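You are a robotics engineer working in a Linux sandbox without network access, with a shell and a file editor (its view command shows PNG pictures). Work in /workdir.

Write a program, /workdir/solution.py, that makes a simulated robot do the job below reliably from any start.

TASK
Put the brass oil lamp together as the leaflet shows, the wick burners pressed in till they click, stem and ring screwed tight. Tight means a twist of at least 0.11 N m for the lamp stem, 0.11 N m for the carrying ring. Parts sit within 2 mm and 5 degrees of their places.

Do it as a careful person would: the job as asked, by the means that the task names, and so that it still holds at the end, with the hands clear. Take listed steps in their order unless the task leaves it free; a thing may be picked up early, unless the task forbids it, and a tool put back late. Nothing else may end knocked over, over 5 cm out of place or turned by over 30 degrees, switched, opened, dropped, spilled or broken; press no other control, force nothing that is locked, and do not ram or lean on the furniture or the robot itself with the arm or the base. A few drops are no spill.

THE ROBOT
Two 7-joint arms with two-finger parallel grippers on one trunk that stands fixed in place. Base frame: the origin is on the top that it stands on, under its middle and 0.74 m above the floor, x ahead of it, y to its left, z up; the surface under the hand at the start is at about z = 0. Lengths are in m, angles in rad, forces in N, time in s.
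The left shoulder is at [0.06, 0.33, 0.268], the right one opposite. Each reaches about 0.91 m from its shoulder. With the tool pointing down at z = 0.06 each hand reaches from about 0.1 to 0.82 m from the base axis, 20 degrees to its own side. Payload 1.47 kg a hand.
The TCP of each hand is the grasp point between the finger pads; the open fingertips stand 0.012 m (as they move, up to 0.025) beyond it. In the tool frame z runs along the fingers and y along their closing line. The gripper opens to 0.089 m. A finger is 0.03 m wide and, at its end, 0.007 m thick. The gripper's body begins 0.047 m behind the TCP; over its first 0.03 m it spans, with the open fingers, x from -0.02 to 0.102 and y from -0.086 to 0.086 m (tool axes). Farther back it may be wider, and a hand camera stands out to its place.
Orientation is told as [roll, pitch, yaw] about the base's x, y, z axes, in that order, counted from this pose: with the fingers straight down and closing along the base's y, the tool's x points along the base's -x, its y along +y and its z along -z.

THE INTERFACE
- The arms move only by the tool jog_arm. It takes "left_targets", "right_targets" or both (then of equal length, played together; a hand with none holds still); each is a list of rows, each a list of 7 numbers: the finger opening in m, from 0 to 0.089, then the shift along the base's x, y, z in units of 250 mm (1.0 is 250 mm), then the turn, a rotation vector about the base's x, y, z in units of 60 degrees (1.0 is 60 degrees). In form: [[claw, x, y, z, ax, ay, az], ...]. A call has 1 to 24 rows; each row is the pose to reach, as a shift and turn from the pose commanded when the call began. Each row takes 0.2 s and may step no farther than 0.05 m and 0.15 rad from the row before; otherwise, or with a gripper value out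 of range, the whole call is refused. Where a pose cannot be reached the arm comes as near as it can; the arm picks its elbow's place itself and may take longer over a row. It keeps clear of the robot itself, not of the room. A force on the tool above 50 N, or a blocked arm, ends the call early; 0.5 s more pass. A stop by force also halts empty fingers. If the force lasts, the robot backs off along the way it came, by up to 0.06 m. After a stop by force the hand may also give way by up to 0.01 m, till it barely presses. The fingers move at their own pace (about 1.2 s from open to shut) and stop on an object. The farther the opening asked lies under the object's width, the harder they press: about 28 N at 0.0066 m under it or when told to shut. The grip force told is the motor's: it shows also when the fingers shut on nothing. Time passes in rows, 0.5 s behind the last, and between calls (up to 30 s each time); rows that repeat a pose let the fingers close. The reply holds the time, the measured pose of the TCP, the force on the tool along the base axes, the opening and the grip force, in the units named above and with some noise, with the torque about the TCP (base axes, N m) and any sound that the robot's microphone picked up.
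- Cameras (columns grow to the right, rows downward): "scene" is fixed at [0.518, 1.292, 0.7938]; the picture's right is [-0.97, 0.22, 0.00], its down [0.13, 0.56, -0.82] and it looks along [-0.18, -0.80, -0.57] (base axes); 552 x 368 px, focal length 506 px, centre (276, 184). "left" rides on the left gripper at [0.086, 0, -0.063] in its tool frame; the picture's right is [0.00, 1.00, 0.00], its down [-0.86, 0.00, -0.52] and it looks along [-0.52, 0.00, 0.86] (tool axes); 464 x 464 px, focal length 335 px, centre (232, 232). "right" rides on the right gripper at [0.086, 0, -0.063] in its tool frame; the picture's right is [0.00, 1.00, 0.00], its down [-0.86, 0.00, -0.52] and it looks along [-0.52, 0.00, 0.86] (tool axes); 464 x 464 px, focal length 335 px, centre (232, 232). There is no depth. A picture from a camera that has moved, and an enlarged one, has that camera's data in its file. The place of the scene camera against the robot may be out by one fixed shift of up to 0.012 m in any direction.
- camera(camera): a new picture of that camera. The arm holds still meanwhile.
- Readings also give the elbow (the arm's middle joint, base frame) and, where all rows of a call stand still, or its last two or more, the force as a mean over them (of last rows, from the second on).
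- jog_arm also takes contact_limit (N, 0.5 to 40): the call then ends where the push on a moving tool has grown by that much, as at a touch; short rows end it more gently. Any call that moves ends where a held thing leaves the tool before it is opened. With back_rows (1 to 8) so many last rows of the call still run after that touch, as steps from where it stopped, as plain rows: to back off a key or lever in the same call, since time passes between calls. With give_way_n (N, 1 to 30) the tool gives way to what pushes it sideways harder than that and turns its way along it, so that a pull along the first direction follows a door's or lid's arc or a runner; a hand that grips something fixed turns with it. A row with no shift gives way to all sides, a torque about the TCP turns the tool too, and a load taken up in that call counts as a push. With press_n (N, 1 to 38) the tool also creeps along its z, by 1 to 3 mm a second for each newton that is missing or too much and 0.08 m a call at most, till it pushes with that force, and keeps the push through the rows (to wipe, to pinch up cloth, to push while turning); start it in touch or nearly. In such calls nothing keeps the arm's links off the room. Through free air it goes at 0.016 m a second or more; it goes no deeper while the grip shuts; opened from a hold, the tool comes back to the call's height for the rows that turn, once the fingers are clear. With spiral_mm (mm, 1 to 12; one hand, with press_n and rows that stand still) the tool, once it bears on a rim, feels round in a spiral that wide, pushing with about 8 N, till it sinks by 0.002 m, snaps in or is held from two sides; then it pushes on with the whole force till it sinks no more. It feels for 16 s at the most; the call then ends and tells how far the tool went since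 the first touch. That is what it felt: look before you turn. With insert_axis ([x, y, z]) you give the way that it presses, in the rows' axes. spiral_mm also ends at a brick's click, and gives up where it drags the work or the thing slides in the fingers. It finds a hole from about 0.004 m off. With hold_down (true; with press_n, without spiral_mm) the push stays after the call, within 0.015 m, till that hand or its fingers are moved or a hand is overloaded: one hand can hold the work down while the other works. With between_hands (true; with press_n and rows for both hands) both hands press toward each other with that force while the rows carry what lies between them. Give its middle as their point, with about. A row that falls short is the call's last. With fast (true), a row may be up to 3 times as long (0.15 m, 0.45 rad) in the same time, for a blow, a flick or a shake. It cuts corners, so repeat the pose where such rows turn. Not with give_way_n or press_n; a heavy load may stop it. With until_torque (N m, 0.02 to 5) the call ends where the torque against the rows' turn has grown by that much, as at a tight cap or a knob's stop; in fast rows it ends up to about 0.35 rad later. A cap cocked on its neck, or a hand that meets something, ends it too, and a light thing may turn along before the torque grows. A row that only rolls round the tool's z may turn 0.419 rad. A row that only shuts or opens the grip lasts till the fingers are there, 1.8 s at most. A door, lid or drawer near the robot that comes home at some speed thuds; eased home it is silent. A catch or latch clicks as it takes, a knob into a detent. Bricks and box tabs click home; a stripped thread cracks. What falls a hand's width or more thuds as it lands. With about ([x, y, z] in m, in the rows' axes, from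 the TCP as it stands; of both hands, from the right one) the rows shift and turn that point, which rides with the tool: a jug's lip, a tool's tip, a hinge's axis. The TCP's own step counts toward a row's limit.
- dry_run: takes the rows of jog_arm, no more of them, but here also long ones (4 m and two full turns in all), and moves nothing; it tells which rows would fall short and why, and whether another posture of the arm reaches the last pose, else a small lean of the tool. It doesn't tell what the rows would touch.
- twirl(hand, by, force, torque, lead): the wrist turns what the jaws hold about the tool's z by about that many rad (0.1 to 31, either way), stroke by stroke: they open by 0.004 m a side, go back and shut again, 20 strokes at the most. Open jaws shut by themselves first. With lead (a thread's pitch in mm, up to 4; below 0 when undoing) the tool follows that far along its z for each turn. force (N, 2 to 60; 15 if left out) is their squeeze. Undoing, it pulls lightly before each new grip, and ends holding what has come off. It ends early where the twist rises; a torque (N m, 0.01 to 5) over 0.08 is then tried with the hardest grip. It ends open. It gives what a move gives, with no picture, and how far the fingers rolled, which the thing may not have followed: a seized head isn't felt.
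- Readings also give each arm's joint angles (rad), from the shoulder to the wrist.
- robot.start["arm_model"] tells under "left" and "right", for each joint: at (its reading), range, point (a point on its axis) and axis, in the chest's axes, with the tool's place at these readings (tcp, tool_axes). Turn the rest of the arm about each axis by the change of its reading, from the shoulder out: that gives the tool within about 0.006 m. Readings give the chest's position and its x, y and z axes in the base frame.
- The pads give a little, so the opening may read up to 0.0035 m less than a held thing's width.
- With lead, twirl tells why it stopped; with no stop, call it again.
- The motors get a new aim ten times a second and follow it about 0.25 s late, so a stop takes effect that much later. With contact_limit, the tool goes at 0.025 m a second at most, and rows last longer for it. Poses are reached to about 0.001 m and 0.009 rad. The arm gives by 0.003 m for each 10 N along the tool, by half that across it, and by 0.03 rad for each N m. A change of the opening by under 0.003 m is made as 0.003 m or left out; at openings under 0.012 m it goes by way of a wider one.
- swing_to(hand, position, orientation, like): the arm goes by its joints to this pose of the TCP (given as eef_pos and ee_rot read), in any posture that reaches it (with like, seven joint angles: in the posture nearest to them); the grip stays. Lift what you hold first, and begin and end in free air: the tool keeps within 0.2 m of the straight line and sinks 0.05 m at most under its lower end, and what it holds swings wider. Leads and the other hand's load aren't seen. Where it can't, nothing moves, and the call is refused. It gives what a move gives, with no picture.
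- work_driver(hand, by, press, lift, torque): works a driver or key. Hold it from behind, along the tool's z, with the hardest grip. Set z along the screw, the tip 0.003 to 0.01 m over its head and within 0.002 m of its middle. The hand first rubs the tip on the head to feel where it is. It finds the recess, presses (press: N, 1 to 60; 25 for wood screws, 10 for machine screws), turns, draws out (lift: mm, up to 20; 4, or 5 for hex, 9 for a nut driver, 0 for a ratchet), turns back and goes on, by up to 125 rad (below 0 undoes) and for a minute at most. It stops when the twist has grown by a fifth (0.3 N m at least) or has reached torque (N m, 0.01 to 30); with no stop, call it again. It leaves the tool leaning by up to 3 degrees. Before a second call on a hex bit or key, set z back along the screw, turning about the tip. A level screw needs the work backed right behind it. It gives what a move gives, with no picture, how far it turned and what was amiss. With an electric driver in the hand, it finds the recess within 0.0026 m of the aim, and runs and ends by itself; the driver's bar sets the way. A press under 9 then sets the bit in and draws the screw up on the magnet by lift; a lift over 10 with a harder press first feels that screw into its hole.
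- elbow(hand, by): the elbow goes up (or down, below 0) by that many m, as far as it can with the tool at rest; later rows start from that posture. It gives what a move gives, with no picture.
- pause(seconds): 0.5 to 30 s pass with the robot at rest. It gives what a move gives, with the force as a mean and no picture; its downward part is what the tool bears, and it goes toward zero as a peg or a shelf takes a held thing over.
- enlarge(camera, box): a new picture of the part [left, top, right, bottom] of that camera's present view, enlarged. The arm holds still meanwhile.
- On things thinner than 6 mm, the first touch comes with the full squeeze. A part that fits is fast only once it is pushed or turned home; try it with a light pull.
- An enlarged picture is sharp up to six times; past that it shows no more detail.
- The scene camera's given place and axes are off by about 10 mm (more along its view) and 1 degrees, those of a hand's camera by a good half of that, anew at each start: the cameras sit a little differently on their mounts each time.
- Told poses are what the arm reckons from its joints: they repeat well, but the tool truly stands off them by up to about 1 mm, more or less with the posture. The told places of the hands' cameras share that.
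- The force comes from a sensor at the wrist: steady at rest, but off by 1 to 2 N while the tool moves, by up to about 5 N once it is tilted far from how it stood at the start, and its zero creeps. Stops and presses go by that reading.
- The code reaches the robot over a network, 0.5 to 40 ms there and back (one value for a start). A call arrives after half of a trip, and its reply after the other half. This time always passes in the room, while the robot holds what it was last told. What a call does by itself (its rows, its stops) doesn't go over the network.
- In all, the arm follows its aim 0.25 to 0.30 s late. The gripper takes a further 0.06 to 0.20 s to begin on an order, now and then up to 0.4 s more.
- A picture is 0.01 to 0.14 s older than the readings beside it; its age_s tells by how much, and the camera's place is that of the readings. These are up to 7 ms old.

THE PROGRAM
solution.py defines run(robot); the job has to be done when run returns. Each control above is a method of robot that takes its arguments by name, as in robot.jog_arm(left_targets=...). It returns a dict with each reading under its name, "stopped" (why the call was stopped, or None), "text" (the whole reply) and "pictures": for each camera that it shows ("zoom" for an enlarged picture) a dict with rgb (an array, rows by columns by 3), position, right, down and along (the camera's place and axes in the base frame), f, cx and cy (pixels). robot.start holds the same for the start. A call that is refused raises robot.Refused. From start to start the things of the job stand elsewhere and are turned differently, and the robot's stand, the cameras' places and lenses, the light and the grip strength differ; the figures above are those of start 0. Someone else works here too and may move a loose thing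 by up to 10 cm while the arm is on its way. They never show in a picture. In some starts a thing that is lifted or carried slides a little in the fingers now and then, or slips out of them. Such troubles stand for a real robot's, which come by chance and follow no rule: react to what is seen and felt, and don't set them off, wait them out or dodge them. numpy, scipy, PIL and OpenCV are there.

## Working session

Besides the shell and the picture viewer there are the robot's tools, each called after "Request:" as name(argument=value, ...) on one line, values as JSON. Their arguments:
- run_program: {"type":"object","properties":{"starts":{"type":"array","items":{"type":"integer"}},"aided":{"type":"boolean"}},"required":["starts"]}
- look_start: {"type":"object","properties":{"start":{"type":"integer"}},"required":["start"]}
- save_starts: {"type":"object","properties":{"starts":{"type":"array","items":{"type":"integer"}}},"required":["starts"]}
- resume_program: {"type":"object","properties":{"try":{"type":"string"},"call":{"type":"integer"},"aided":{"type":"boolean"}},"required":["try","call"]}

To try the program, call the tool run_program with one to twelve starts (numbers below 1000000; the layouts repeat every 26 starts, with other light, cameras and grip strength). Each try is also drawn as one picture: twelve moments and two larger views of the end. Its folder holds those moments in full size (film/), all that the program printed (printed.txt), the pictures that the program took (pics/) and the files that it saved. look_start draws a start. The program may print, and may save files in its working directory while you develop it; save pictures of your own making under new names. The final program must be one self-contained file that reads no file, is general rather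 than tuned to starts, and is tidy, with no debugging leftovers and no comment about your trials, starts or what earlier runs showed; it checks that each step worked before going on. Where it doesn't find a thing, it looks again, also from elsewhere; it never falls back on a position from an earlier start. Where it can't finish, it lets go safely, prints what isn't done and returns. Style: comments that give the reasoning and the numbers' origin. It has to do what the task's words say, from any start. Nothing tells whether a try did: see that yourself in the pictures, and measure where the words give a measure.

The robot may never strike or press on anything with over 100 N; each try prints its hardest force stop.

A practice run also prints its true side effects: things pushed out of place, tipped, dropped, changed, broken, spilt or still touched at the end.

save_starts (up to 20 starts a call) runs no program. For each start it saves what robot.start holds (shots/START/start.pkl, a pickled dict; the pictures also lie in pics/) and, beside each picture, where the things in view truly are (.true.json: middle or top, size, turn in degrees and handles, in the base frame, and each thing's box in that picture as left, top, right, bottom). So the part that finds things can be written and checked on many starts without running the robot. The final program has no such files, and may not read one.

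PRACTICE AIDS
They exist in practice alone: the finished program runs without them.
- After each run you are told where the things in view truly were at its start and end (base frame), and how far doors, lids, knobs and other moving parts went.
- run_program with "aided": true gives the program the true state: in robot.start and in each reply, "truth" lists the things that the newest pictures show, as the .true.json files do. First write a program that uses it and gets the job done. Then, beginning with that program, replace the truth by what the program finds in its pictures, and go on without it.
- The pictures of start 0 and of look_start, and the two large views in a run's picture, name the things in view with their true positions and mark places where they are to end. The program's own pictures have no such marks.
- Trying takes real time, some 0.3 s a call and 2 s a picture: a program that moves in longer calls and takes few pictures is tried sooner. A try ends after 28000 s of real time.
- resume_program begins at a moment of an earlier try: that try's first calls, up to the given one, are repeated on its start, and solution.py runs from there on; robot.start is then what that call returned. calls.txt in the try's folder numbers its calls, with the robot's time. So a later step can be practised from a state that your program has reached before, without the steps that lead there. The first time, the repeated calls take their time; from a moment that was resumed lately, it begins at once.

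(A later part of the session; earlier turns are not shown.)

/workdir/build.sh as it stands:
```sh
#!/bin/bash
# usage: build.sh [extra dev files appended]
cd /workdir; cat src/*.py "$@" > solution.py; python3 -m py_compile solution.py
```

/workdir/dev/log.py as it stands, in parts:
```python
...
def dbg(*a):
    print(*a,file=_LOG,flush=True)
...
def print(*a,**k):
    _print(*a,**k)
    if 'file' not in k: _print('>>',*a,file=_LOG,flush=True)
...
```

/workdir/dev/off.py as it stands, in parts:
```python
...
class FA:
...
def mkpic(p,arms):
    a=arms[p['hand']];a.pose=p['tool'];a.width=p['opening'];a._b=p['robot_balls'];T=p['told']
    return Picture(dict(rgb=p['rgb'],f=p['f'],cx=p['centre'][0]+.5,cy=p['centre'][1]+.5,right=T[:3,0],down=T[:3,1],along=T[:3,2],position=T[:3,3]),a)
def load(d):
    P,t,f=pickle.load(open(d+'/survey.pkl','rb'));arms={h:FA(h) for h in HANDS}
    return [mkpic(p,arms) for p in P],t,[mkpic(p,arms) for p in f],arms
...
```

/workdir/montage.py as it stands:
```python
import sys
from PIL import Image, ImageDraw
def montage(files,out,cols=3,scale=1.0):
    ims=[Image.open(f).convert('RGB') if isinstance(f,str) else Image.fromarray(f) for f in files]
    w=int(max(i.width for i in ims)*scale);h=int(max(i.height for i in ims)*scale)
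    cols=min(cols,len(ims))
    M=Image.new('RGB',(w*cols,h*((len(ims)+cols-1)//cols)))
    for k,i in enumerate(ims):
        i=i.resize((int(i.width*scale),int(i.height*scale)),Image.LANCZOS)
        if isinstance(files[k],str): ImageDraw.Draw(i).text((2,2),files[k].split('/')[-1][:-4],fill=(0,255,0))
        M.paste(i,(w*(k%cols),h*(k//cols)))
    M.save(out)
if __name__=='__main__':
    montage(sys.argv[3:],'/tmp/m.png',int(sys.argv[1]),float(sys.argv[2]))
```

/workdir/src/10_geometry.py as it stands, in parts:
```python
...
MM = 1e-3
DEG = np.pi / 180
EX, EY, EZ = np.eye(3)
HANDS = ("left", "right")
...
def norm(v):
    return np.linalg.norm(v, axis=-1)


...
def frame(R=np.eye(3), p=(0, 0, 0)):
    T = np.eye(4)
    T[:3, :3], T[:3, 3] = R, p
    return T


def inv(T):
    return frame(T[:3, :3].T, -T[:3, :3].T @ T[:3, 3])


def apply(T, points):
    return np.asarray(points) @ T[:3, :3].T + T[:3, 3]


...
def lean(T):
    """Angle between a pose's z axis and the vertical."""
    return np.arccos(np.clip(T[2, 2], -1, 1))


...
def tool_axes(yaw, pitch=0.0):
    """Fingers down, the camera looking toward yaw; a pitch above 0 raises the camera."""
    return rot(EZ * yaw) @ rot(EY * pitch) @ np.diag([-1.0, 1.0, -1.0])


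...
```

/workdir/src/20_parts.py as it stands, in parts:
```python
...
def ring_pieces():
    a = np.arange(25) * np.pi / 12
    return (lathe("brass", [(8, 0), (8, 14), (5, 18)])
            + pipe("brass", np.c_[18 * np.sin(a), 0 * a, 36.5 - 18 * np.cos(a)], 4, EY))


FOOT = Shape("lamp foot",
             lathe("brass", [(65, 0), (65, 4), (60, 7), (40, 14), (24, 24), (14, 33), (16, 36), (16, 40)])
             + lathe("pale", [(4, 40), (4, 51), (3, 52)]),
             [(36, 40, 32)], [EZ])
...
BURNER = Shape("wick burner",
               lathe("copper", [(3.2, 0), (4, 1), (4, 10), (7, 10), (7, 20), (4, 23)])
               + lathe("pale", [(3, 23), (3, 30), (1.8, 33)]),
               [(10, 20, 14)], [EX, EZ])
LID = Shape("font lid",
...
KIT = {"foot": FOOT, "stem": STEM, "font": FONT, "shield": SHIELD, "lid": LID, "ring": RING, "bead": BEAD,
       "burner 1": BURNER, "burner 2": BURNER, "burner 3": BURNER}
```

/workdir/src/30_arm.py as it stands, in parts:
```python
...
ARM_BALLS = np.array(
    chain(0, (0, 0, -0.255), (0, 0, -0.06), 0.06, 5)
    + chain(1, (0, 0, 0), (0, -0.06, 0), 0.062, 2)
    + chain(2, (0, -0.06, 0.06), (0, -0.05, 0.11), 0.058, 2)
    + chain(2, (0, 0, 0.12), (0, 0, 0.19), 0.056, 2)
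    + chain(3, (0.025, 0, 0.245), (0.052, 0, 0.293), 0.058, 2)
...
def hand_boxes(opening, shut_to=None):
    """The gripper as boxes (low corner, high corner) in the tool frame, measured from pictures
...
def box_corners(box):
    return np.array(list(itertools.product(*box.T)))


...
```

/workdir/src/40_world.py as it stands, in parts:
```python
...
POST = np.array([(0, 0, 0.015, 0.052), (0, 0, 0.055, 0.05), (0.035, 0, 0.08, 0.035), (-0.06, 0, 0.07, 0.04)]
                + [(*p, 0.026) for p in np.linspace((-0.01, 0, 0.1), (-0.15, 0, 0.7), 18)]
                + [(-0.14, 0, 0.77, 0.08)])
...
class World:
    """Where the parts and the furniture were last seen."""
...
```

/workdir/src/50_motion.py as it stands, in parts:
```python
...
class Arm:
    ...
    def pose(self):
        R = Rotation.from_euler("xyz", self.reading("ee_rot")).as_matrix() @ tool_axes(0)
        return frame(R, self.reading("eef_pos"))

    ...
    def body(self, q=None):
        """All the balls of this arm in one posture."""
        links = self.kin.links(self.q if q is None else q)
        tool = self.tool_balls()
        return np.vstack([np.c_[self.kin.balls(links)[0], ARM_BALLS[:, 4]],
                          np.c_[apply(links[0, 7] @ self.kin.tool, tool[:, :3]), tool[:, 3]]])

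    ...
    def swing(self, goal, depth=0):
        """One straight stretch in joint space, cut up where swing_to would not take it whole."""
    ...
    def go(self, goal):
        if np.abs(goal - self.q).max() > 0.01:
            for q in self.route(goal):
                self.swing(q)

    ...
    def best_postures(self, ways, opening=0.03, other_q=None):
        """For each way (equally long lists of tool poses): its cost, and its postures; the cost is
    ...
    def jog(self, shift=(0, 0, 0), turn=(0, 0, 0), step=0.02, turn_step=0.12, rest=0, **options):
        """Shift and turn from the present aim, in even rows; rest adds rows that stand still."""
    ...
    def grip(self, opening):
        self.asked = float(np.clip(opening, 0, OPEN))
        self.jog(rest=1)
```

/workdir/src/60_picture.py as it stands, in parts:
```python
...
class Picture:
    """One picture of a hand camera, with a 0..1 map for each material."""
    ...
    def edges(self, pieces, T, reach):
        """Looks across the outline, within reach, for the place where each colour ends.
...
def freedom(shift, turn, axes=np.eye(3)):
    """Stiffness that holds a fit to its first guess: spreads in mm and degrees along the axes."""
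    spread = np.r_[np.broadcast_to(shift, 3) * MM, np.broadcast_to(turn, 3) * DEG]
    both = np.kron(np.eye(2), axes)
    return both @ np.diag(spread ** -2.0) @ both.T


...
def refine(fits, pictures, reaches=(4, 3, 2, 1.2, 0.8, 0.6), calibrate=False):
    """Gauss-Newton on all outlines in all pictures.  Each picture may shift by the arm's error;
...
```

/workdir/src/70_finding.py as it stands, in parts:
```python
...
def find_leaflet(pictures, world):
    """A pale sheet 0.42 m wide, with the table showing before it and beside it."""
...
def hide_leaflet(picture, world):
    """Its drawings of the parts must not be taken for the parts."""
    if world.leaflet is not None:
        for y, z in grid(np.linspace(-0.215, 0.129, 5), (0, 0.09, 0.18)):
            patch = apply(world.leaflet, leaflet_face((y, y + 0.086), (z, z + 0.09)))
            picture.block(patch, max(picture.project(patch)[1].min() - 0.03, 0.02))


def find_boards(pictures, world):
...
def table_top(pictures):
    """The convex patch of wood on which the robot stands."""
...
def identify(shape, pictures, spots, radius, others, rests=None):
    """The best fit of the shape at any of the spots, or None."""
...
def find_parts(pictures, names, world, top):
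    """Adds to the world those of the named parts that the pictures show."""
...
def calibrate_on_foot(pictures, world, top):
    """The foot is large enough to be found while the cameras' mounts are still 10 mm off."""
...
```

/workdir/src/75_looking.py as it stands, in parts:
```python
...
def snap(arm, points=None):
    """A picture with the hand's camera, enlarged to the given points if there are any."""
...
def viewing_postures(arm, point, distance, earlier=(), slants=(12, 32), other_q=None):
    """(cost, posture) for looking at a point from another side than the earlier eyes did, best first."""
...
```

View /workdir/start0/pics/000_scene.png

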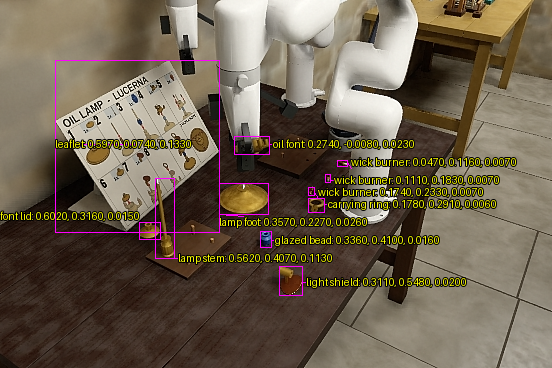

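```bash
cd /workdir && cat >> dev/log.py <<'EOF'
import pickle as _pk
_pinit=Picture.__init__;RAW=[]
def _lpinit(self,data,arm):
    _pinit(self,data,arm)
    self.raw=dict(rgb=np.array(data['rgb'],np.uint8),f=self.f,centre=self.centre,told=self.told,hand=arm.hand,tool=arm.pose,opening=arm.width,q=arm.q,n=_N[0],
                  robot_balls=np.vstack([POST,arm.body()[:len(ARM_BALLS)],arm.other.body()]),truth=arm.readings.get('truth'))
    RAW.append(self.raw)
Picture.__init__=_lpinit
EOF
cat > dev/e4.py <<'EOF'
def run(robot):
    world=World();rd=dict(robot.start)
    arms=L,R=[Arm(robot,h,rd,world) for h in HANDS];L.other=R;R.other=L
    world.wall=(EX,0.7)
    pics=[];TR={}
    def spin(a):
        q=a.q
        for t in np.linspace(2.5,-2.5,5)*np.sign(q[6]+1e-9):
            q[6]=t;a.swing(q)
            pics.append(snap(a))
            for t in rd['truth']:TR[t['name'],tuple(t['centre'])]=t
    for a in arms: a.jog(EZ*(0.42-a.pose[2,3]),step=0.03)
    for a in arms: spin(a)
    home={}
    for a in sorted(arms,key=lambda a:-a.pose[1,3]*np.sign(a.kin.shoulder[1]))[::-1]:
        c,q=a.best_postures([[frame(tool_axes(y),[0.27,0.16*np.sign(a.kin.shoulder[1]),0.33])] for y in (0,3)])
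        a.go(q[c.argmin(),0])
    for a in arms: spin(a)
    find_leaflet(pics,world)
    for p in pics: hide_leaflet(p,world)
    top=table_top(pics);calibrate_on_foot(pics,world,top);find_boards(pics,world)
    find_parts(pics,['stem','font'],world,top)
    for a in arms:
        c,q=a.best_postures([[frame(tool_axes(y),[x,yy*np.sign(a.kin.shoulder[1]),0.42])] for y in (0,1.5,-1.5) for x,yy in ((0.28,0.42),(0.15,0.55),(0.24,0.2))])
        c+=np.tile([0,0.3,1],3)
        home[a]=q[c.argmin(),0];a.go(home[a])
    try:
      for t in sorted(TR.values(),key=lambda t:t['name']!='lamp foot'):
        if t['name']=='leaflet': continue
        c=np.array(t['centre']);r=max(t['size'])/2
        todo=arms if t['name']=='lamp foot' else sorted(arms,key=lambda a:abs(norm((a.kin.shoulder-c)[:2])-0.35))[:1]
        for a in todo:
            a.other.go(home[a.other])
            eyes=[]
            for k in range(4 if t['name']=='lamp foot' else 3):
                t0=_t.time()
                v=viewing_postures(a,c,0.19+r*0.8+(r>0.1)*0.1,eyes,slants=[(8,),(35,),(55,45,35),(25,)][k])
                dbg(t['name'],len(v),v and v[0][0],_t.time()-t0)
                if not v: continue
                try: a.go(v[0][1])
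                except Trouble as e: dbg(e);continue
                p=snap(a,c+(r+0.003)*np.vstack([np.eye(3),-np.eye(3)]));p.raw['of']=t;eyes.append(p.told[:3,3])
      for a in arms:
        for w in (0.089,0.05,0.015):
            a.grip(w);p=snap(a,apply(a.pose,np.vstack([box_corners(b) for b in hand_boxes(w)[[0,4]]])));p.raw['of']=dict(name='fingers')
    finally:
      _pk.dump(RAW,open('raw.pkl','wb'))
EOF
./build.sh dev/log.py dev/e4.py
```

```text
(no output)
```

Request:
run_program(starts=[0,3,9,19,22,24], aided=true)

```text
start 0: the program ran to its end; ended at 226 s after 144 calls; force stops 0; side effects: none; picture: runs/009_start0/film.png
truly, at the start (base frame, m): lamp foot middle [0.357, 0.227, 0.026], turned -168.0 degrees; glazed bead middle [0.336, 0.41, 0.016], turned -163.0 degrees; oil font middle [0.274, -0.008, 0.023], turned -44.0 degrees; font lid middle [0.602, 0.316, 0.015], turned 62.0 degrees; light shield middle [0.311, 0.548, 0.02], turned 49.0 degrees; lamp stem middle [0.562, 0.407, 0.113], turned -135.0 degrees; wick burner middle [0.174, 0.233, 0.007], turned 62.0 degrees; wick burner middle [0.111, 0.183, 0.007], turned -103.0 degrees; wick burner middle [0.047, 0.116, 0.007], turned -46.0 degrees; carrying ring middle [0.178, 0.291, 0.006], turned -25.0 degrees; leaflet middle [0.597, 0.074, 0.133], turned -129.0 degrees
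truly, at the end (base frame, m): lamp foot middle [0.357, 0.227, 0.026], turned -168.0 degrees; glazed bead middle [0.336, 0.41, 0.016], turned -163.0 degrees; oil font middle [0.274, -0.008, 0.023], turned -44.0 degrees; font lid middle [0.602, 0.316, 0.015], turned 62.0 degrees; light shield middle [0.311, 0.548, 0.02], turned 49.0 degrees; lamp stem middle [0.562, 0.407, 0.113], turned -135.0 degrees; wick burner middle [0.174, 0.233, 0.007], turned 62.0 degrees; wick burner middle [0.111, 0.183, 0.007], turned -103.0 degrees; wick burner middle [0.047, 0.116, 0.007], turned -46.0 degrees; carrying ring middle [0.178, 0.291, 0.006], turned -25.0 degrees; leaflet middle [0.597, 0.074, 0.133], turned -129.0 degrees

start 3: the program ran to its end; ended at 215 s after 136 calls; force stops 0; side effects: none; picture: runs/009_start3/film.png
truly, at the start (base frame, m): lamp foot middle [0.273, 0.355, 0.026], turned -27.0 degrees; glazed bead middle [0.4, 0.266, 0.016], turned 116.0 degrees; oil font middle [0.27, -0.023, 0.023], turned -23.0 degrees; font lid middle [0.576, 0.56, 0.015], turned 46.0 degrees; light shield middle [0.474, 0.376, 0.033], turned -7.0 degrees; lamp stem middle [0.562, 0.407, 0.113], turned -135.0 degrees; wick burner middle [0.282, 0.14, 0.007], turned -111.0 degrees; wick burner middle [0.167, 0.199, 0.007], turned 101.0 degrees; wick burner middle [0.223, 0.208, 0.007], turned -80.0 degrees; carrying ring middle [0.046, 0.115, 0.006], turned 14.0 degrees; leaflet middle [0.61, 0.098, 0.133], turned -134.0 degrees
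truly, at the end (base frame, m): lamp foot middle [0.273, 0.355, 0.026], turned -27.0 degrees; glazed bead middle [0.4, 0.266, 0.016], turned 116.0 degrees; oil font middle [0.27, -0.023, 0.023], turned -23.0 degrees; font lid middle [0.576, 0.56, 0.015], turned 46.0 degrees; light shield middle [0.474, 0.376, 0.033], turned -7.0 degrees; lamp stem middle [0.562, 0.407, 0.113], turned -135.0 degrees; wick burner middle [0.282, 0.14, 0.007], turned -111.0 degrees; wick burner middle [0.167, 0.199, 0.007], turned 101.0 degrees; wick burner middle [0.223, 0.208, 0.007], turned -80.0 degrees; carrying ring middle [0.046, 0.115, 0.006], turned 14.0 degrees

start 9: the program ran to its end; ended at 204 s after 136 calls; force stops 0; side effects: none; picture: runs/009_start9/film.png
truly, at the start (base frame, m): lamp foot middle [0.239, 0.251, 0.026], turned 17.0 degrees; glazed bead middle [0.464, 0.408, 0.016], turned -152.0 degrees; oil font middle [0.409, -0.078, 0.025], turned 8.0 degrees; font lid middle [0.223, 0.53, 0.021], turned -126.0 degrees; light shield middle [0.233, 0.571, 0.025], turned -180.0 degrees; lamp stem middle [0.31, 0.485, 0.113], turned -90.0 degrees; wick burner middle [0.186, 0.122, 0.007], turned 132.0 degrees; carrying ring middle [0.31, 0.09, 0.006], turned -174.0 degrees; leaflet middle [0.597, 0.158, 0.133], turned -92.0 degrees
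truly, at the end (base frame, m): lamp foot middle [0.239, 0.251, 0.026], turned 17.0 degrees; glazed bead middle [0.464, 0.408, 0.016], turned -152.0 degrees; oil font middle [0.409, -0.078, 0.025], turned 8.0 degrees; font lid middle [0.223, 0.53, 0.021], turned -126.0 degrees; light shield middle [0.233, 0.571, 0.025], turned -180.0 degrees; lamp stem middle [0.31, 0.485, 0.113], turned -90.0 degrees; wick burner middle [0.186, 0.122, 0.007], turned 132.0 degrees; wick burner middle [0.109, -0.034, 0.007], turned -62.0 degrees; wick burner middle [0.346, -0.212, 0.007], turned 148.0 degrees; carrying ring middle [0.31, 0.09, 0.006], turned -174.0 degrees; leaflet middle [0.597, 0.158, 0.133], turned -92.0 degrees

start 19: the program ran to its end; ended at 192 s after 130 calls; force stops 0; side effects: none; picture: runs/009_start19/film.png
truly, at the start (base frame, m): lamp foot middle [0.373, 0.239, 0.026], turned 68.0 degrees; glazed bead middle [0.487, 0.181, 0.016], turned 76.0 degrees; oil font middle [0.298, 0.054, 0.027], turned -128.0 degrees; font lid middle [0.354, 0.42, 0.015], turned -51.0 degrees; light shield middle [0.472, 0.491, 0.02], turned -136.0 degrees; lamp stem middle [0.562, 0.407, 0.113], turned -135.0 degrees; wick burner middle [0.284, -0.088, 0.007], turned -88.0 degrees; wick burner middle [0.31, 0.367, 0.007], turned 85.0 degrees; wick burner middle [0.03, 0.171, 0.007], turned 120.0 degrees; carrying ring middle [0.213, 0.148, 0.017], turned -172.0 degrees; leaflet middle [0.602, 0.025, 0.133], turned -139.0 degrees
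truly, at the end (base frame, m): lamp foot middle [0.373, 0.239, 0.026], turned 68.0 degrees; glazed bead middle [0.487, 0.181, 0.016], turned 76.0 degrees; oil font middle [0.298, 0.054, 0.027], turned -128.0 degrees; font lid middle [0.354, 0.42, 0.015], turned -51.0 degrees; light shield middle [0.472, 0.491, 0.02], turned -136.0 degrees; lamp stem middle [0.562, 0.407, 0.113], turned -135.0 degrees; wick burner middle [0.284, -0.088, 0.007], turned -88.0 degrees; wick burner middle [0.31, 0.367, 0.007], turned 85.0 degrees; wick burner middle [0.03, 0.171, 0.007], turned 120.0 degrees; carrying ring middle [0.213, 0.148, 0.017], turned -172.0 degrees; leaflet middle [0.602, 0.025, 0.133], turned -139.0 degrees

start 22: the program ran to its end; ended at 194 s after 131 calls; force stops 0; side effects: none; picture: runs/009_start22/film.png
truly, at the start (base frame, m): lamp foot middle [0.252, 0.297, 0.026], turned 173.0 degrees; glazed bead middle [0.583, 0.314, 0.016], turned -179.0 degrees; oil font middle [0.101, -0.086, 0.025], turned 165.0 degrees; font lid middle [0.419, 0.209, 0.015], turned 23.0 degrees; light shield middle [0.362, 0.39, 0.02], turned -131.0 degrees; lamp stem middle [0.562, 0.407, 0.113], turned -135.0 degrees; wick burner middle [0.366, 0.008, 0.007], turned 144.0 degrees; wick burner middle [-0.019, 0.207, 0.007], turned -169.0 degrees; wick burner middle [0.368, 0.127, 0.007], turned 28.0 degrees; carrying ring middle [0.052, 0.103, 0.006], turned 74.0 degrees; leaflet middle [0.52, -0.058, 0.133], turned -137.0 degrees
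truly, at the end (base frame, m): lamp foot middle [0.252, 0.297, 0.026], turned 173.0 degrees; glazed bead middle [0.583, 0.314, 0.016], turned -179.0 degrees; oil font middle [0.101, -0.086, 0.025], turned 165.0 degrees; font lid middle [0.419, 0.209, 0.015], turned 23.0 degrees; light shield middle [0.362, 0.39, 0.02], turned -131.0 degrees; lamp stem middle [0.562, 0.407, 0.113], turned -135.0 degrees; wick burner middle [0.366, 0.008, 0.007], turned 144.0 degrees; wick burner middle [-0.019, 0.207, 0.007], turned -169.0 degrees; wick burner middle [0.368, 0.127, 0.007], turned 28.0 degrees; carrying ring middle [0.052, 0.103, 0.006], turned 74.0 degrees; leaflet middle [0.52, -0.058, 0.133], turned -137.0 degrees

start 24: the program ran to its end; ended at 212 s after 138 calls; force stops 0; side effects: none; picture: runs/009_start24/film.png
truly, at the start (base frame, m): lamp foot middle [0.421, 0.192, 0.026], turned -177.0 degrees; glazed bead middle [0.624, 0.398, 0.016], turned -137.0 degrees; oil font middle [0.296, 0.023, 0.027], turned -133.0 degrees; font lid middle [0.301, 0.352, 0.015], turned -160.0 degrees; light shield middle [0.395, 0.374, 0.026], turned -125.0 degrees; lamp stem middle [0.562, 0.407, 0.113], turned -135.0 degrees; wick burner middle [0.245, -0.115, 0.007], turned 81.0 degrees; wick burner middle [0.365, 0.07, 0.007], turned -96.0 degrees; wick burner middle [0.271, 0.232, 0.007], turned -170.0 degrees; carrying ring middle [0.123, -0.044, 0.018], turned 9.0 degrees; leaflet middle [0.521, -0.035, 0.133], turned -136.0 degrees
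truly, at the end (base frame, m): lamp foot middle [0.421, 0.192, 0.026], turned -177.0 degrees; glazed bead middle [0.624, 0.398, 0.016], turned -137.0 degrees; oil font middle [0.296, 0.023, 0.027], turned -133.0 degrees; font lid middle [0.301, 0.352, 0.015], turned -160.0 degrees; light shield middle [0.395, 0.374, 0.026], turned -125.0 degrees; lamp stem middle [0.562, 0.407, 0.113], turned -135.0 degrees; wick burner middle [0.245, -0.115, 0.007], turned 81.0 degrees; wick burner middle [0.365, 0.07, 0.007], turned -96.0 degrees; wick burner middle [0.271, 0.232, 0.007], turned -170.0 degrees; carrying ring middle [0.123, -0.044, 0.018], turned 9.0 degrees; leaflet middle [0.521, -0.035, 0.133], turned -136.0 degrees
```

```bash
cd /workdir && cat >> dev/off.py <<'EOF'
def loadraw(d,sel=lambda r:True):
    arms={h:FA(h) for h in HANDS};out=[]
    for r in pickle.load(open(d+'/raw.pkl','rb')):
        if sel(r): p=mkpic(r,arms);p.raw=r;out.append(p)
    return out,arms
EOF
cat > /tmp/a.py <<'EOF'
import pickle,sys
sys.path.insert(0,'/workdir')
from montage import montage
ims=[]
for s in (0,19,22,24):
    R=[r for r in pickle.load(open(f'runs/009_start{s}/raw.pkl','rb')) if r.get('of',{}).get('name')=='wick burner']
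    ims+=[r['rgb'] for r in R[:3]]
montage(ims,'/tmp/m.png',4,0.65)
EOF
python3 /tmp/a.py
```

```text
(no output)
```

View /tmp/m.png

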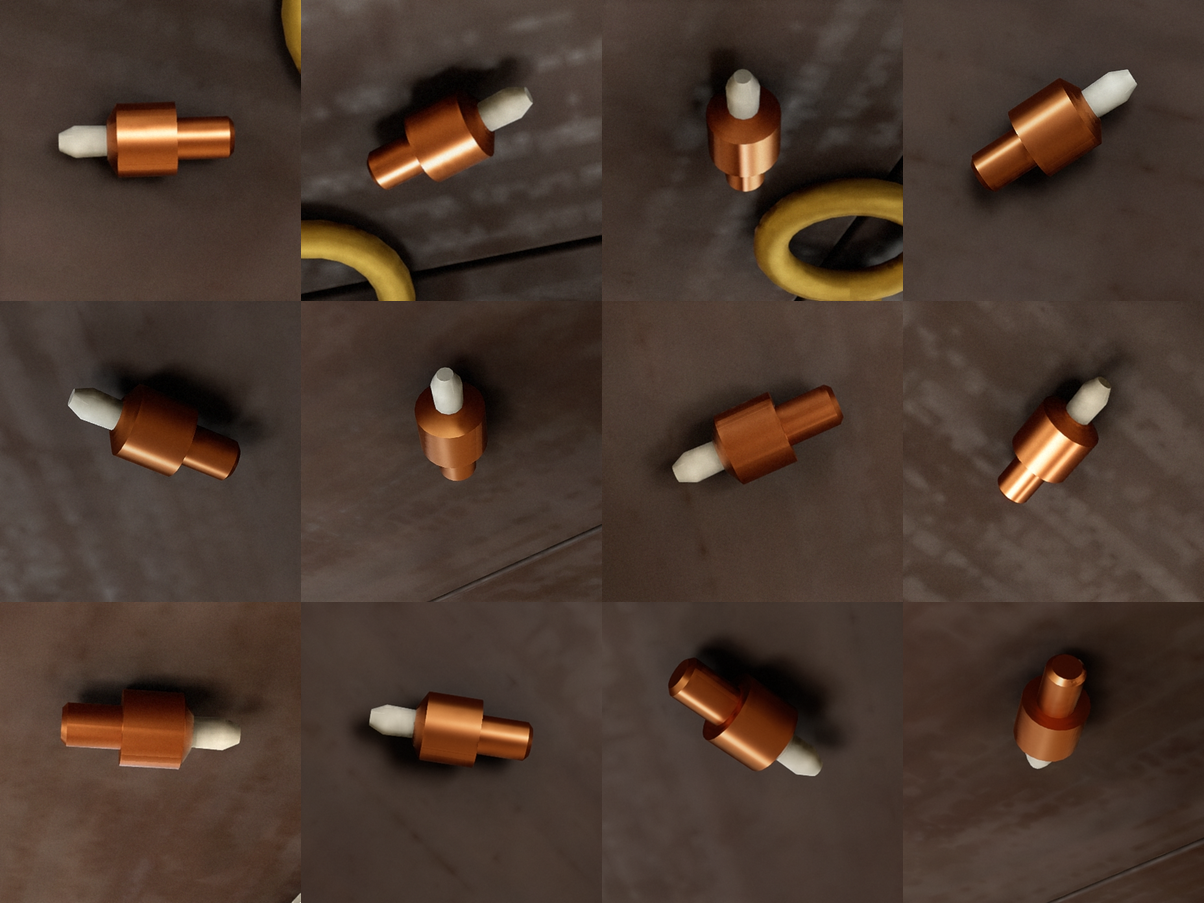

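```bash
cd /workdir && cat > /tmp/a.py <<'EOF'
import pickle,sys
sys.path.insert(0,'/workdir')
from montage import montage
ims=[]
for s,n in ((0,'carrying ring'),(19,'carrying ring'),(0,'light shield'),(3,'light shield'),(9,'light shield'),(24,'carrying ring'),(24,'light shield'),(9,'font lid')):
    R=[r for r in pickle.load(open(f'runs/009_start{s}/raw.pkl','rb')) if r.get('of',{}).get('name')==n]
    ims+=[r['rgb'] for r in R[:3]]
montage(ims,'/tmp/m.png',6,0.55)
EOF
python3 /tmp/a.py
```

```text
(no output)
```

View /tmp/m.png

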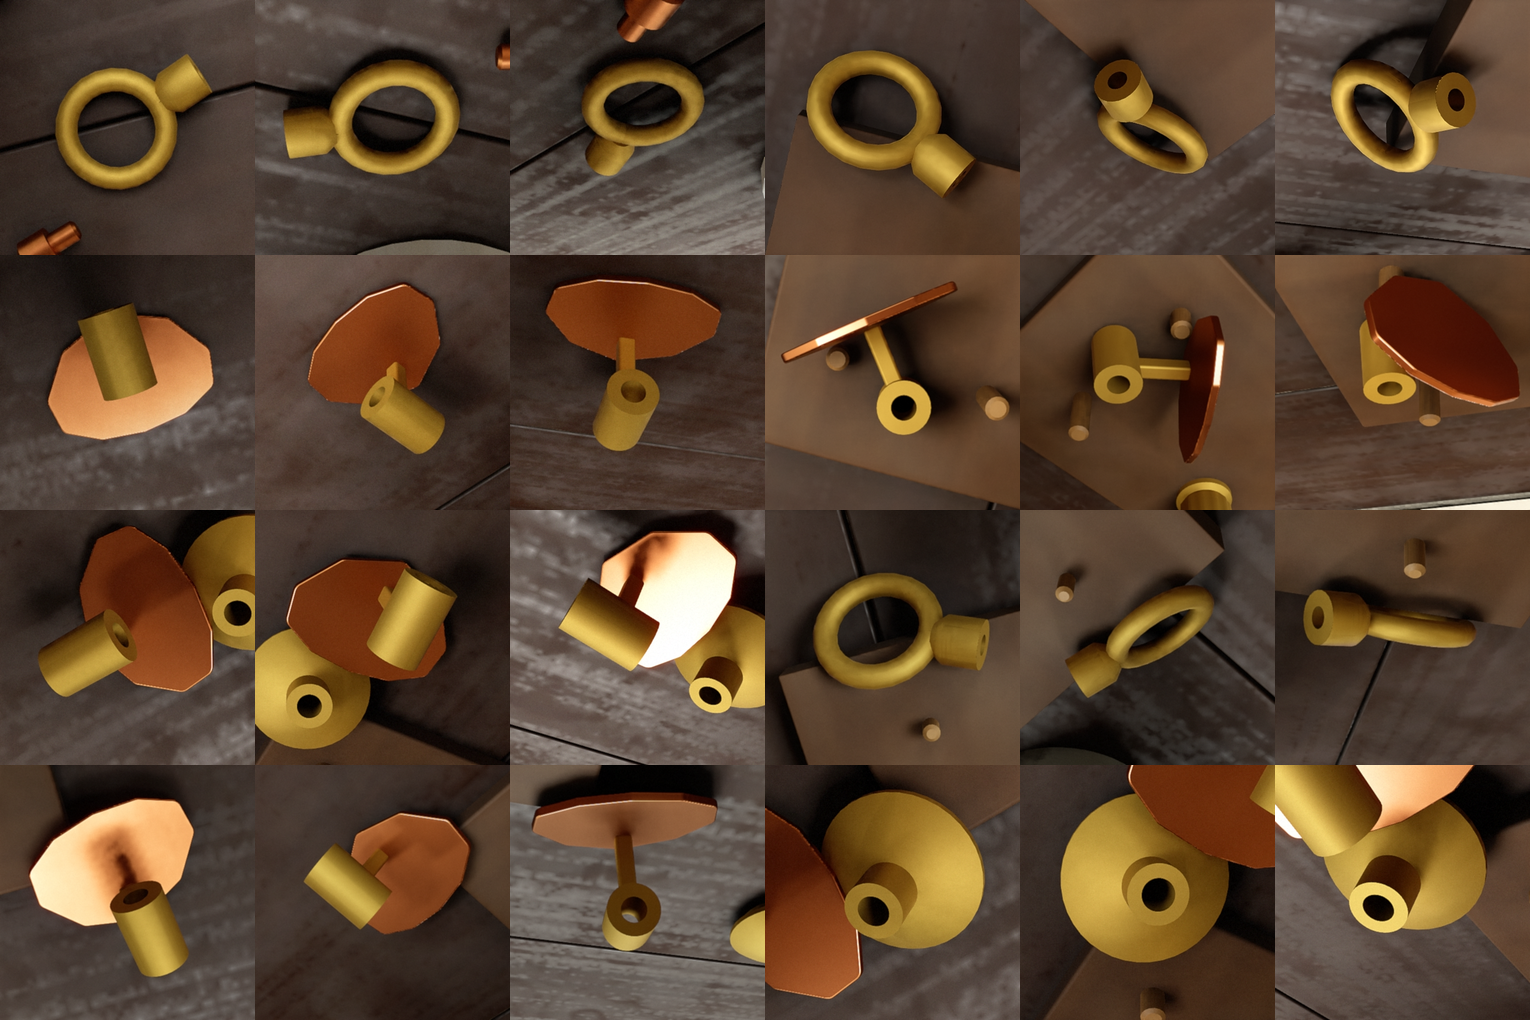

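```bash
cd /workdir && python3 - <<'EOF'
import re
s=open('src/20_parts.py').read()
s=s.replace('''[(3.2, 0), (4, 1), (4, 10), (7, 10), (7, 20), (4, 23)]''','[(3, 0), (4, 1), (4, 11), (7, 11), (7, 22), (4, 24)]').replace('[(3, 23), (3, 30), (1.8, 33)]','[(2.9, 24), (3.1, 29.5), (1.7, 33)]').replace('[(10, 20, 14)]','[(11, 22, 14)]')
s=s.replace('np.c_[18 * np.sin(a), 0 * a, 36.5 - 18 * np.cos(a)], 4, EY','np.c_[19 * np.sin(a), 0 * a, 36 - 19 * np.cos(a)], 4, EY').replace('[(8, 0), (8, 14), (5, 18)]','[(8, 0), (8, 12), (5, 16)]')
open('src/20_parts.py','w').write(s)
EOF
cat > dev/t3.py <<'EOF'
# close-up fits from truth; saves poses + mounts
exec(open('dev/off.py').read())
import os
SH={s.name:s for s in KIT.values()}
for d in sys.argv[1:]:
    P,arms=loadraw(d);t0=time.time()
    G={}
    for p in P:
        t=p.raw.get('of')
        if t and t['name']!='fingers': G.setdefault((t['name'],tuple(t['centre']),t['tilt']),[]).append(p)
    if os.path.exists(d+'/close.pkl'):
        poses,m=pickle.load(open(d+'/close.pkl','rb'))
        for h in m: arms[h].mount=m[h]
    else:
        w=World();find_leaflet(P[:20],w)
        for p in P: hide_leaflet(p,w)
        calibrate_on_foot(P[:28],w,table_top(P[:20]));poses={}
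        for k,v in G.items():
            sh=SH[k[0]]
            if sh is FOOT: poses[k]=w.poses['foot'];continue
            f=identify(sh,v,[np.r_[k[1][:2],0]],0.02,[])
            if f: poses[k]=f.pose
    fits={k:Fit(SH[k[0]].pieces,T,ON_TABLE if k[0]=='lamp foot' else ANYHOW) for k,T in poses.items()}
    refine(list(fits.values()),[p for v in G.values() for p in v],(3,2,1.5,1,0.8,0.6),True)
    pickle.dump(({k:f.pose for k,f in fits.items()},{h:a.mount for h,a in arms.items()}),open(d+'/close.pkl','wb'))
    print(d,round(time.time()-t0),[a.mount*[1e3,1e3,1e3,57,57,57] for a in arms.values()])
    E={}
    for k,f in fits.items():
        sh=SH[k[0]];c=apply(f.pose,(sh.corners.max(0)+sh.corners.min(0))/2)
        print(f"{k[0].split()[1]} q{f.quality:.2f} {np.round((c-k[1])*1e3,1)} t{lean(f.pose)/DEG:.0f}/{k[2]}",end='; ')
        for p in G[k]:
            g=refine([Fit(sh.pieces,f.pose,freedom(0.3,0.1))],[p],(1,0.6))
            pts,out,off,pl=p.edges(sh.pieces,g.pose,3*MM)
            E.setdefault(k[0],[]).append(apply(inv(g.pose),pts+out*off[:,None])[pl>0.6])
    print()
    pickle.dump(E,open(d+'/edges.pkl','wb'))
EOF
cat > dev/t3plot.py <<'EOF'
exec(open('dev/off.py').read())
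SH={s.name:s for s in KIT.values()}
E={}
for f in glob.glob('runs/009*/edges.pkl'):
    for k,v in pickle.load(open(f,'rb')).items(): E.setdefault(k,[]).extend(v)
def plot(P,M,W=520):
    P=P*1e3;M=M*1e3;lo=M.min(0)-3;s=W/(np.ptp(M,axis=0).max()+6);im=np.full((W,W,3),255,np.uint8)
    f=lambda p:(int((p[0]-lo[0])*s),int(W-(p[1]-lo[1])*s))
    st=2 if s>13 else 5
    for g in range(-100,220,st):
        c=(150,150,255) if g%10==0 else (215,215,240)
        cv2.line(im,f((g,-200)),f((g,300)),c);cv2.line(im,f((-200,g)),f((300,g)),c)
        if g%10==0: cv2.putText(im,str(g),(f((g,0))[0],W-3),0,0.4,(0,0,255));cv2.putText(im,str(g),(0,f((0,g))[1]),0,0.4,(0,0,255))
    for p in P:
        x,y=f(p)
        if 0<=x<W and 0<=y<W: im[y,x]=im[y,x]*0.4
    for p in M: cv2.circle(im,f(p),2,(255,0,0),-1)
    return im
rz=lambda P:np.c_[norm(P[:,:2]),P[:,2]]
V={'rz':rz,'xz':lambda P:P[:,[0,2]],'yz':lambda P:P[:,1:],'xy':lambda P:P[:,:2],'lo':lambda P:rz(P[P[:,2]<0.052]),'hi':lambda P:rz(P[P[:,2]>0.185])}
ims=[]
for a in sys.argv[1:]:
    n,v=a.split(':');sh=KIT.get(n,BURNER);ims.append(plot(V[v](np.vstack(E[sh.name])),V[v](sh.corners)))
montage(ims,'/tmp/m.png',3,1)
EOF
export OMP_NUM_THREADS=1 OPENBLAS_NUM_THREADS=1; (python3 dev/t3.py runs/009_start{0,3,9} > /tmp/o1 2>&1 &  python3 dev/t3.py runs/009_start{19,22,24} > /tmp/o2 2>&1; wait); cat /tmp/o1 /tmp/o2; python3 dev/t3plot.py foot:rz font:rz lid:rz shield:xz shield:yz ring:xz
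```

```text
runs/009_start0 14 [array([ -6.36,  -0.7 , -12.77,   0.26,   0.55,  -0.21]), array([ 3.51, -0.89,  4.42, -0.04, -0.2 ,  0.23])]
foot q0.94 [0.5 0.4 0.1] t0/0; bead q0.88 [-0.2  1.1 -3.1] t1/0; font q0.81 [ 8.  19.3  9.2] t33/34; lid q0.98 [ 0.9  0.8 -0.5] t0/0; shield q0.60 [-0.2  0.5 -2. ] t89/90; stem q0.82 [ 0.6  0.2 -1.5] t0/0; burner q0.89 [ 0.4  0.4 -3.1] t90/90; burner q0.78 [ 0.1  1.1 -2.6] t90/90; burner q0.90 [-0.5  0.4 -2.6] t90/90; ring q0.64 [ 0.6  2.7 -3.5] t95/95; 
runs/009_start3 14 [array([-4.09, -4.53, -2.83, -0.13,  0.46, -0.48]), array([ 4.33, -6.29,  2.66,  0.29,  0.68, -0.09])]
foot q0.90 [-0.1  0.5  0.1] t0/0; bead q0.79 [ 0.3  0.4 -3.1] t2/0; font q0.80 [ 0.6 20.8  9.1] t34/34; lid q0.97 [ 0.6 -0.2 -1.3] t1/0; shield q0.65 [ 0.8 -0.6 -2.7] t7/6; stem q0.78 [ 0.9 -0.2 -2.6] t0/0; burner q0.94 [-0.4  0.6 -3.1] t90/90; burner q0.85 [-1.4 -0.4 -3.1] t90/90; burner q0.91 [-0.6 -0.  -2.8] t90/90; ring q0.65 [-1.7  1.2 -5.6] t96/95; 
runs/009_start9 15 [array([-1.77, -4.02,  9.63, -0.33,  0.63,  0.67]), array([-4.52, -1.15, -6.04, -0.28, -0.53,  1.44])]
foot q0.90 [-1.6 -0.4  0.1] t0/0; bead q0.88 [-0.7  0.2 -3.6] t0/0; font q0.79 [-1.7  1.  -2. ] t3/3; lid q0.72 [-0.8  1.3 -1.6] t27/26; shield q0.54 [ 0.3 -0.  -2.2] t72/73; stem q0.79 [-0.2 -0.1 -3.3] t0/0; burner q0.74 [-0.3  0.6 -3.4] t90/90; ring q0.52 [-1.4  1.1 -6.7] t98/95; burner q0.80 [-1.7 -0.8 -3. ] t90/90; burner q0.89 [-1.1 -0.1 -3. ] t90/90; 
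runs/009_start19 14 [array([-8.8 ,  1.2 ,  2.47,  0.33, -0.36,  0.49]), array([ 7.97, -4.87,  6.47,  0.33,  0.06,  0.94])]
foot q0.97 [-0.2  1.   0.1] t0/0; bead q0.87 [ 0.4  0.1 -3.3] t1/0; font q0.84 [23.7 -3.  -4.4] t6/6; lid q0.89 [ 0.4  0.6 -1.4] t1/0; shield q0.59 [ 0.7  0.3 -2.3] t88/90; stem q0.86 [ 0.3  0.  -2.7] t0/0; burner q0.93 [-0.2  0.1 -2.8] t90/90; burner q0.77 [ 0.3  0.7 -2.7] t90/90; burner q0.91 [-1.   0.8 -3.3] t90/90; 
runs/009_start22 19 [array([ 2.85,  2.92, -6.99, -0.56, -0.55,  0.06]), array([-3.46, -1.92, -4.83,  0.29,  0.57,  0.03])]
foot q0.91 [-0.3  0.3  0.1] t0/0; bead q0.78 [-0.2  0.9 -2.7] t1/0; font q0.87 [  5.6 -22.8  -2.1] t1/0; lid q0.98 [ 0.   0.6 -1.6] t0/0; shield q0.60 [-0.4  0.2 -2.1] t88/90; stem q0.85 [ 0.3  0.3 -2.6] t0/0; burner q0.94 [-0.6 -0.5 -2.7] t90/90; burner q0.70 [-0.5  1.2 -4.6] t89/90; burner q0.88 [ 0.4  1.  -2.9] t90/90; ring q0.66 [-2.5 -0.7 -6.3] t98/95; 
runs/009_start24 16 [array([ 4.  , -0.07, -1.01, -0.51, -0.2 ,  0.23]), array([-6.13,  1.42, -2.43,  0.41, -0.26, -0.15])]
foot q0.96 [0.4 0.3 0.1] t0/0; bead q0.91 [ 0.1  1.3 -3.1] t1/0; font q0.85 [23.  -5.  -4.6] t4/4; lid q0.94 [-0.7  0.6 -1.2] t1/0; shield q0.60 [ 0.   0.5 -2.6] t70/71; stem q0.77 [ 0.4  0.8 -3.5] t0/0; burner q0.92 [-0.3  0.  -3.1] t90/90; burner q0.86 [ 0.7  1.  -2.7] t90/90; burner q0.83 [-1.2  0.9 -3.1] t90/90; ring q0.53 [-2.3 -1.4 -2.1] t108/109; 
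```

View /tmp/m.png

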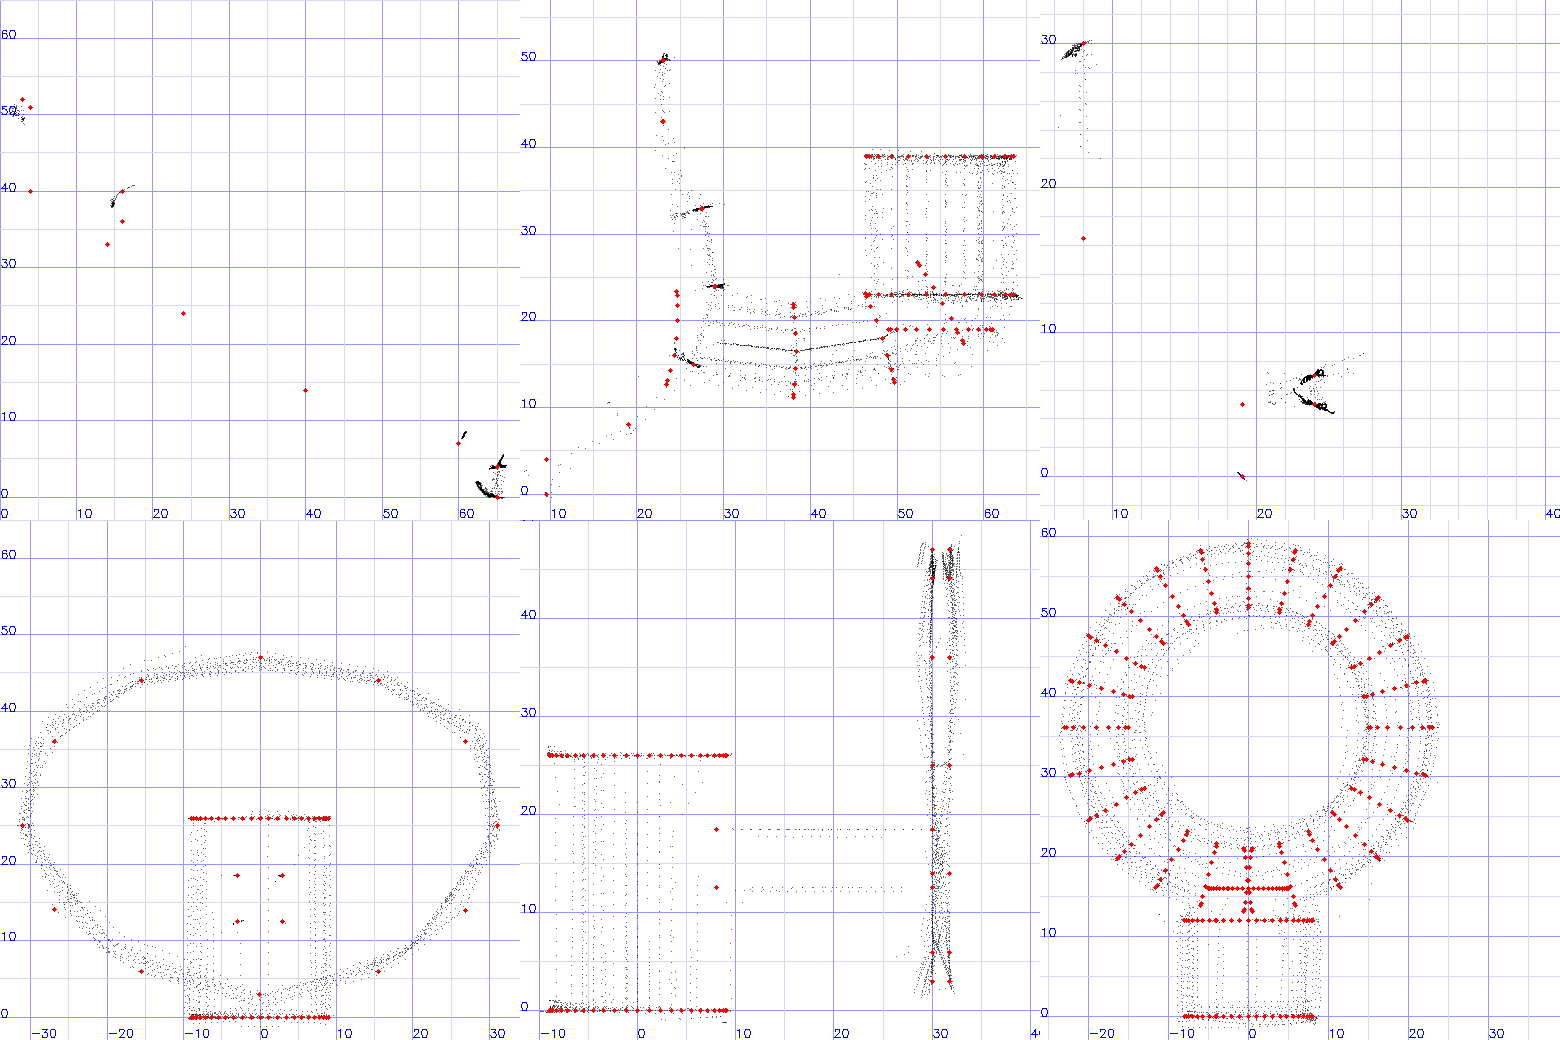

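```bash
cd /workdir && cat > /tmp/a.py <<'EOF'
import pickle,sys
sys.path.insert(0,'/workdir')
from montage import montage
ims=[]
for s,n,k in ((0,'lamp foot',[2]),(9,'lamp foot',[6]),(0,'oil font',[0,2]),(22,'oil font',[0,2]),(3,'glazed bead',[2]),(3,'lamp stem',[2]),(9,'fingers',[0,1,2]),(22,'fingers',[4])):
    R=[r for r in pickle.load(open(f'runs/009_start{s}/raw.pkl','rb')) if r.get('of',{}).get('name')==n]
    ims+=[R[i]['rgb'] for i in k]
montage(ims,'/tmp/m.png',4,0.8)
EOF
python3 /tmp/a.py
```

```text
(no output)
```

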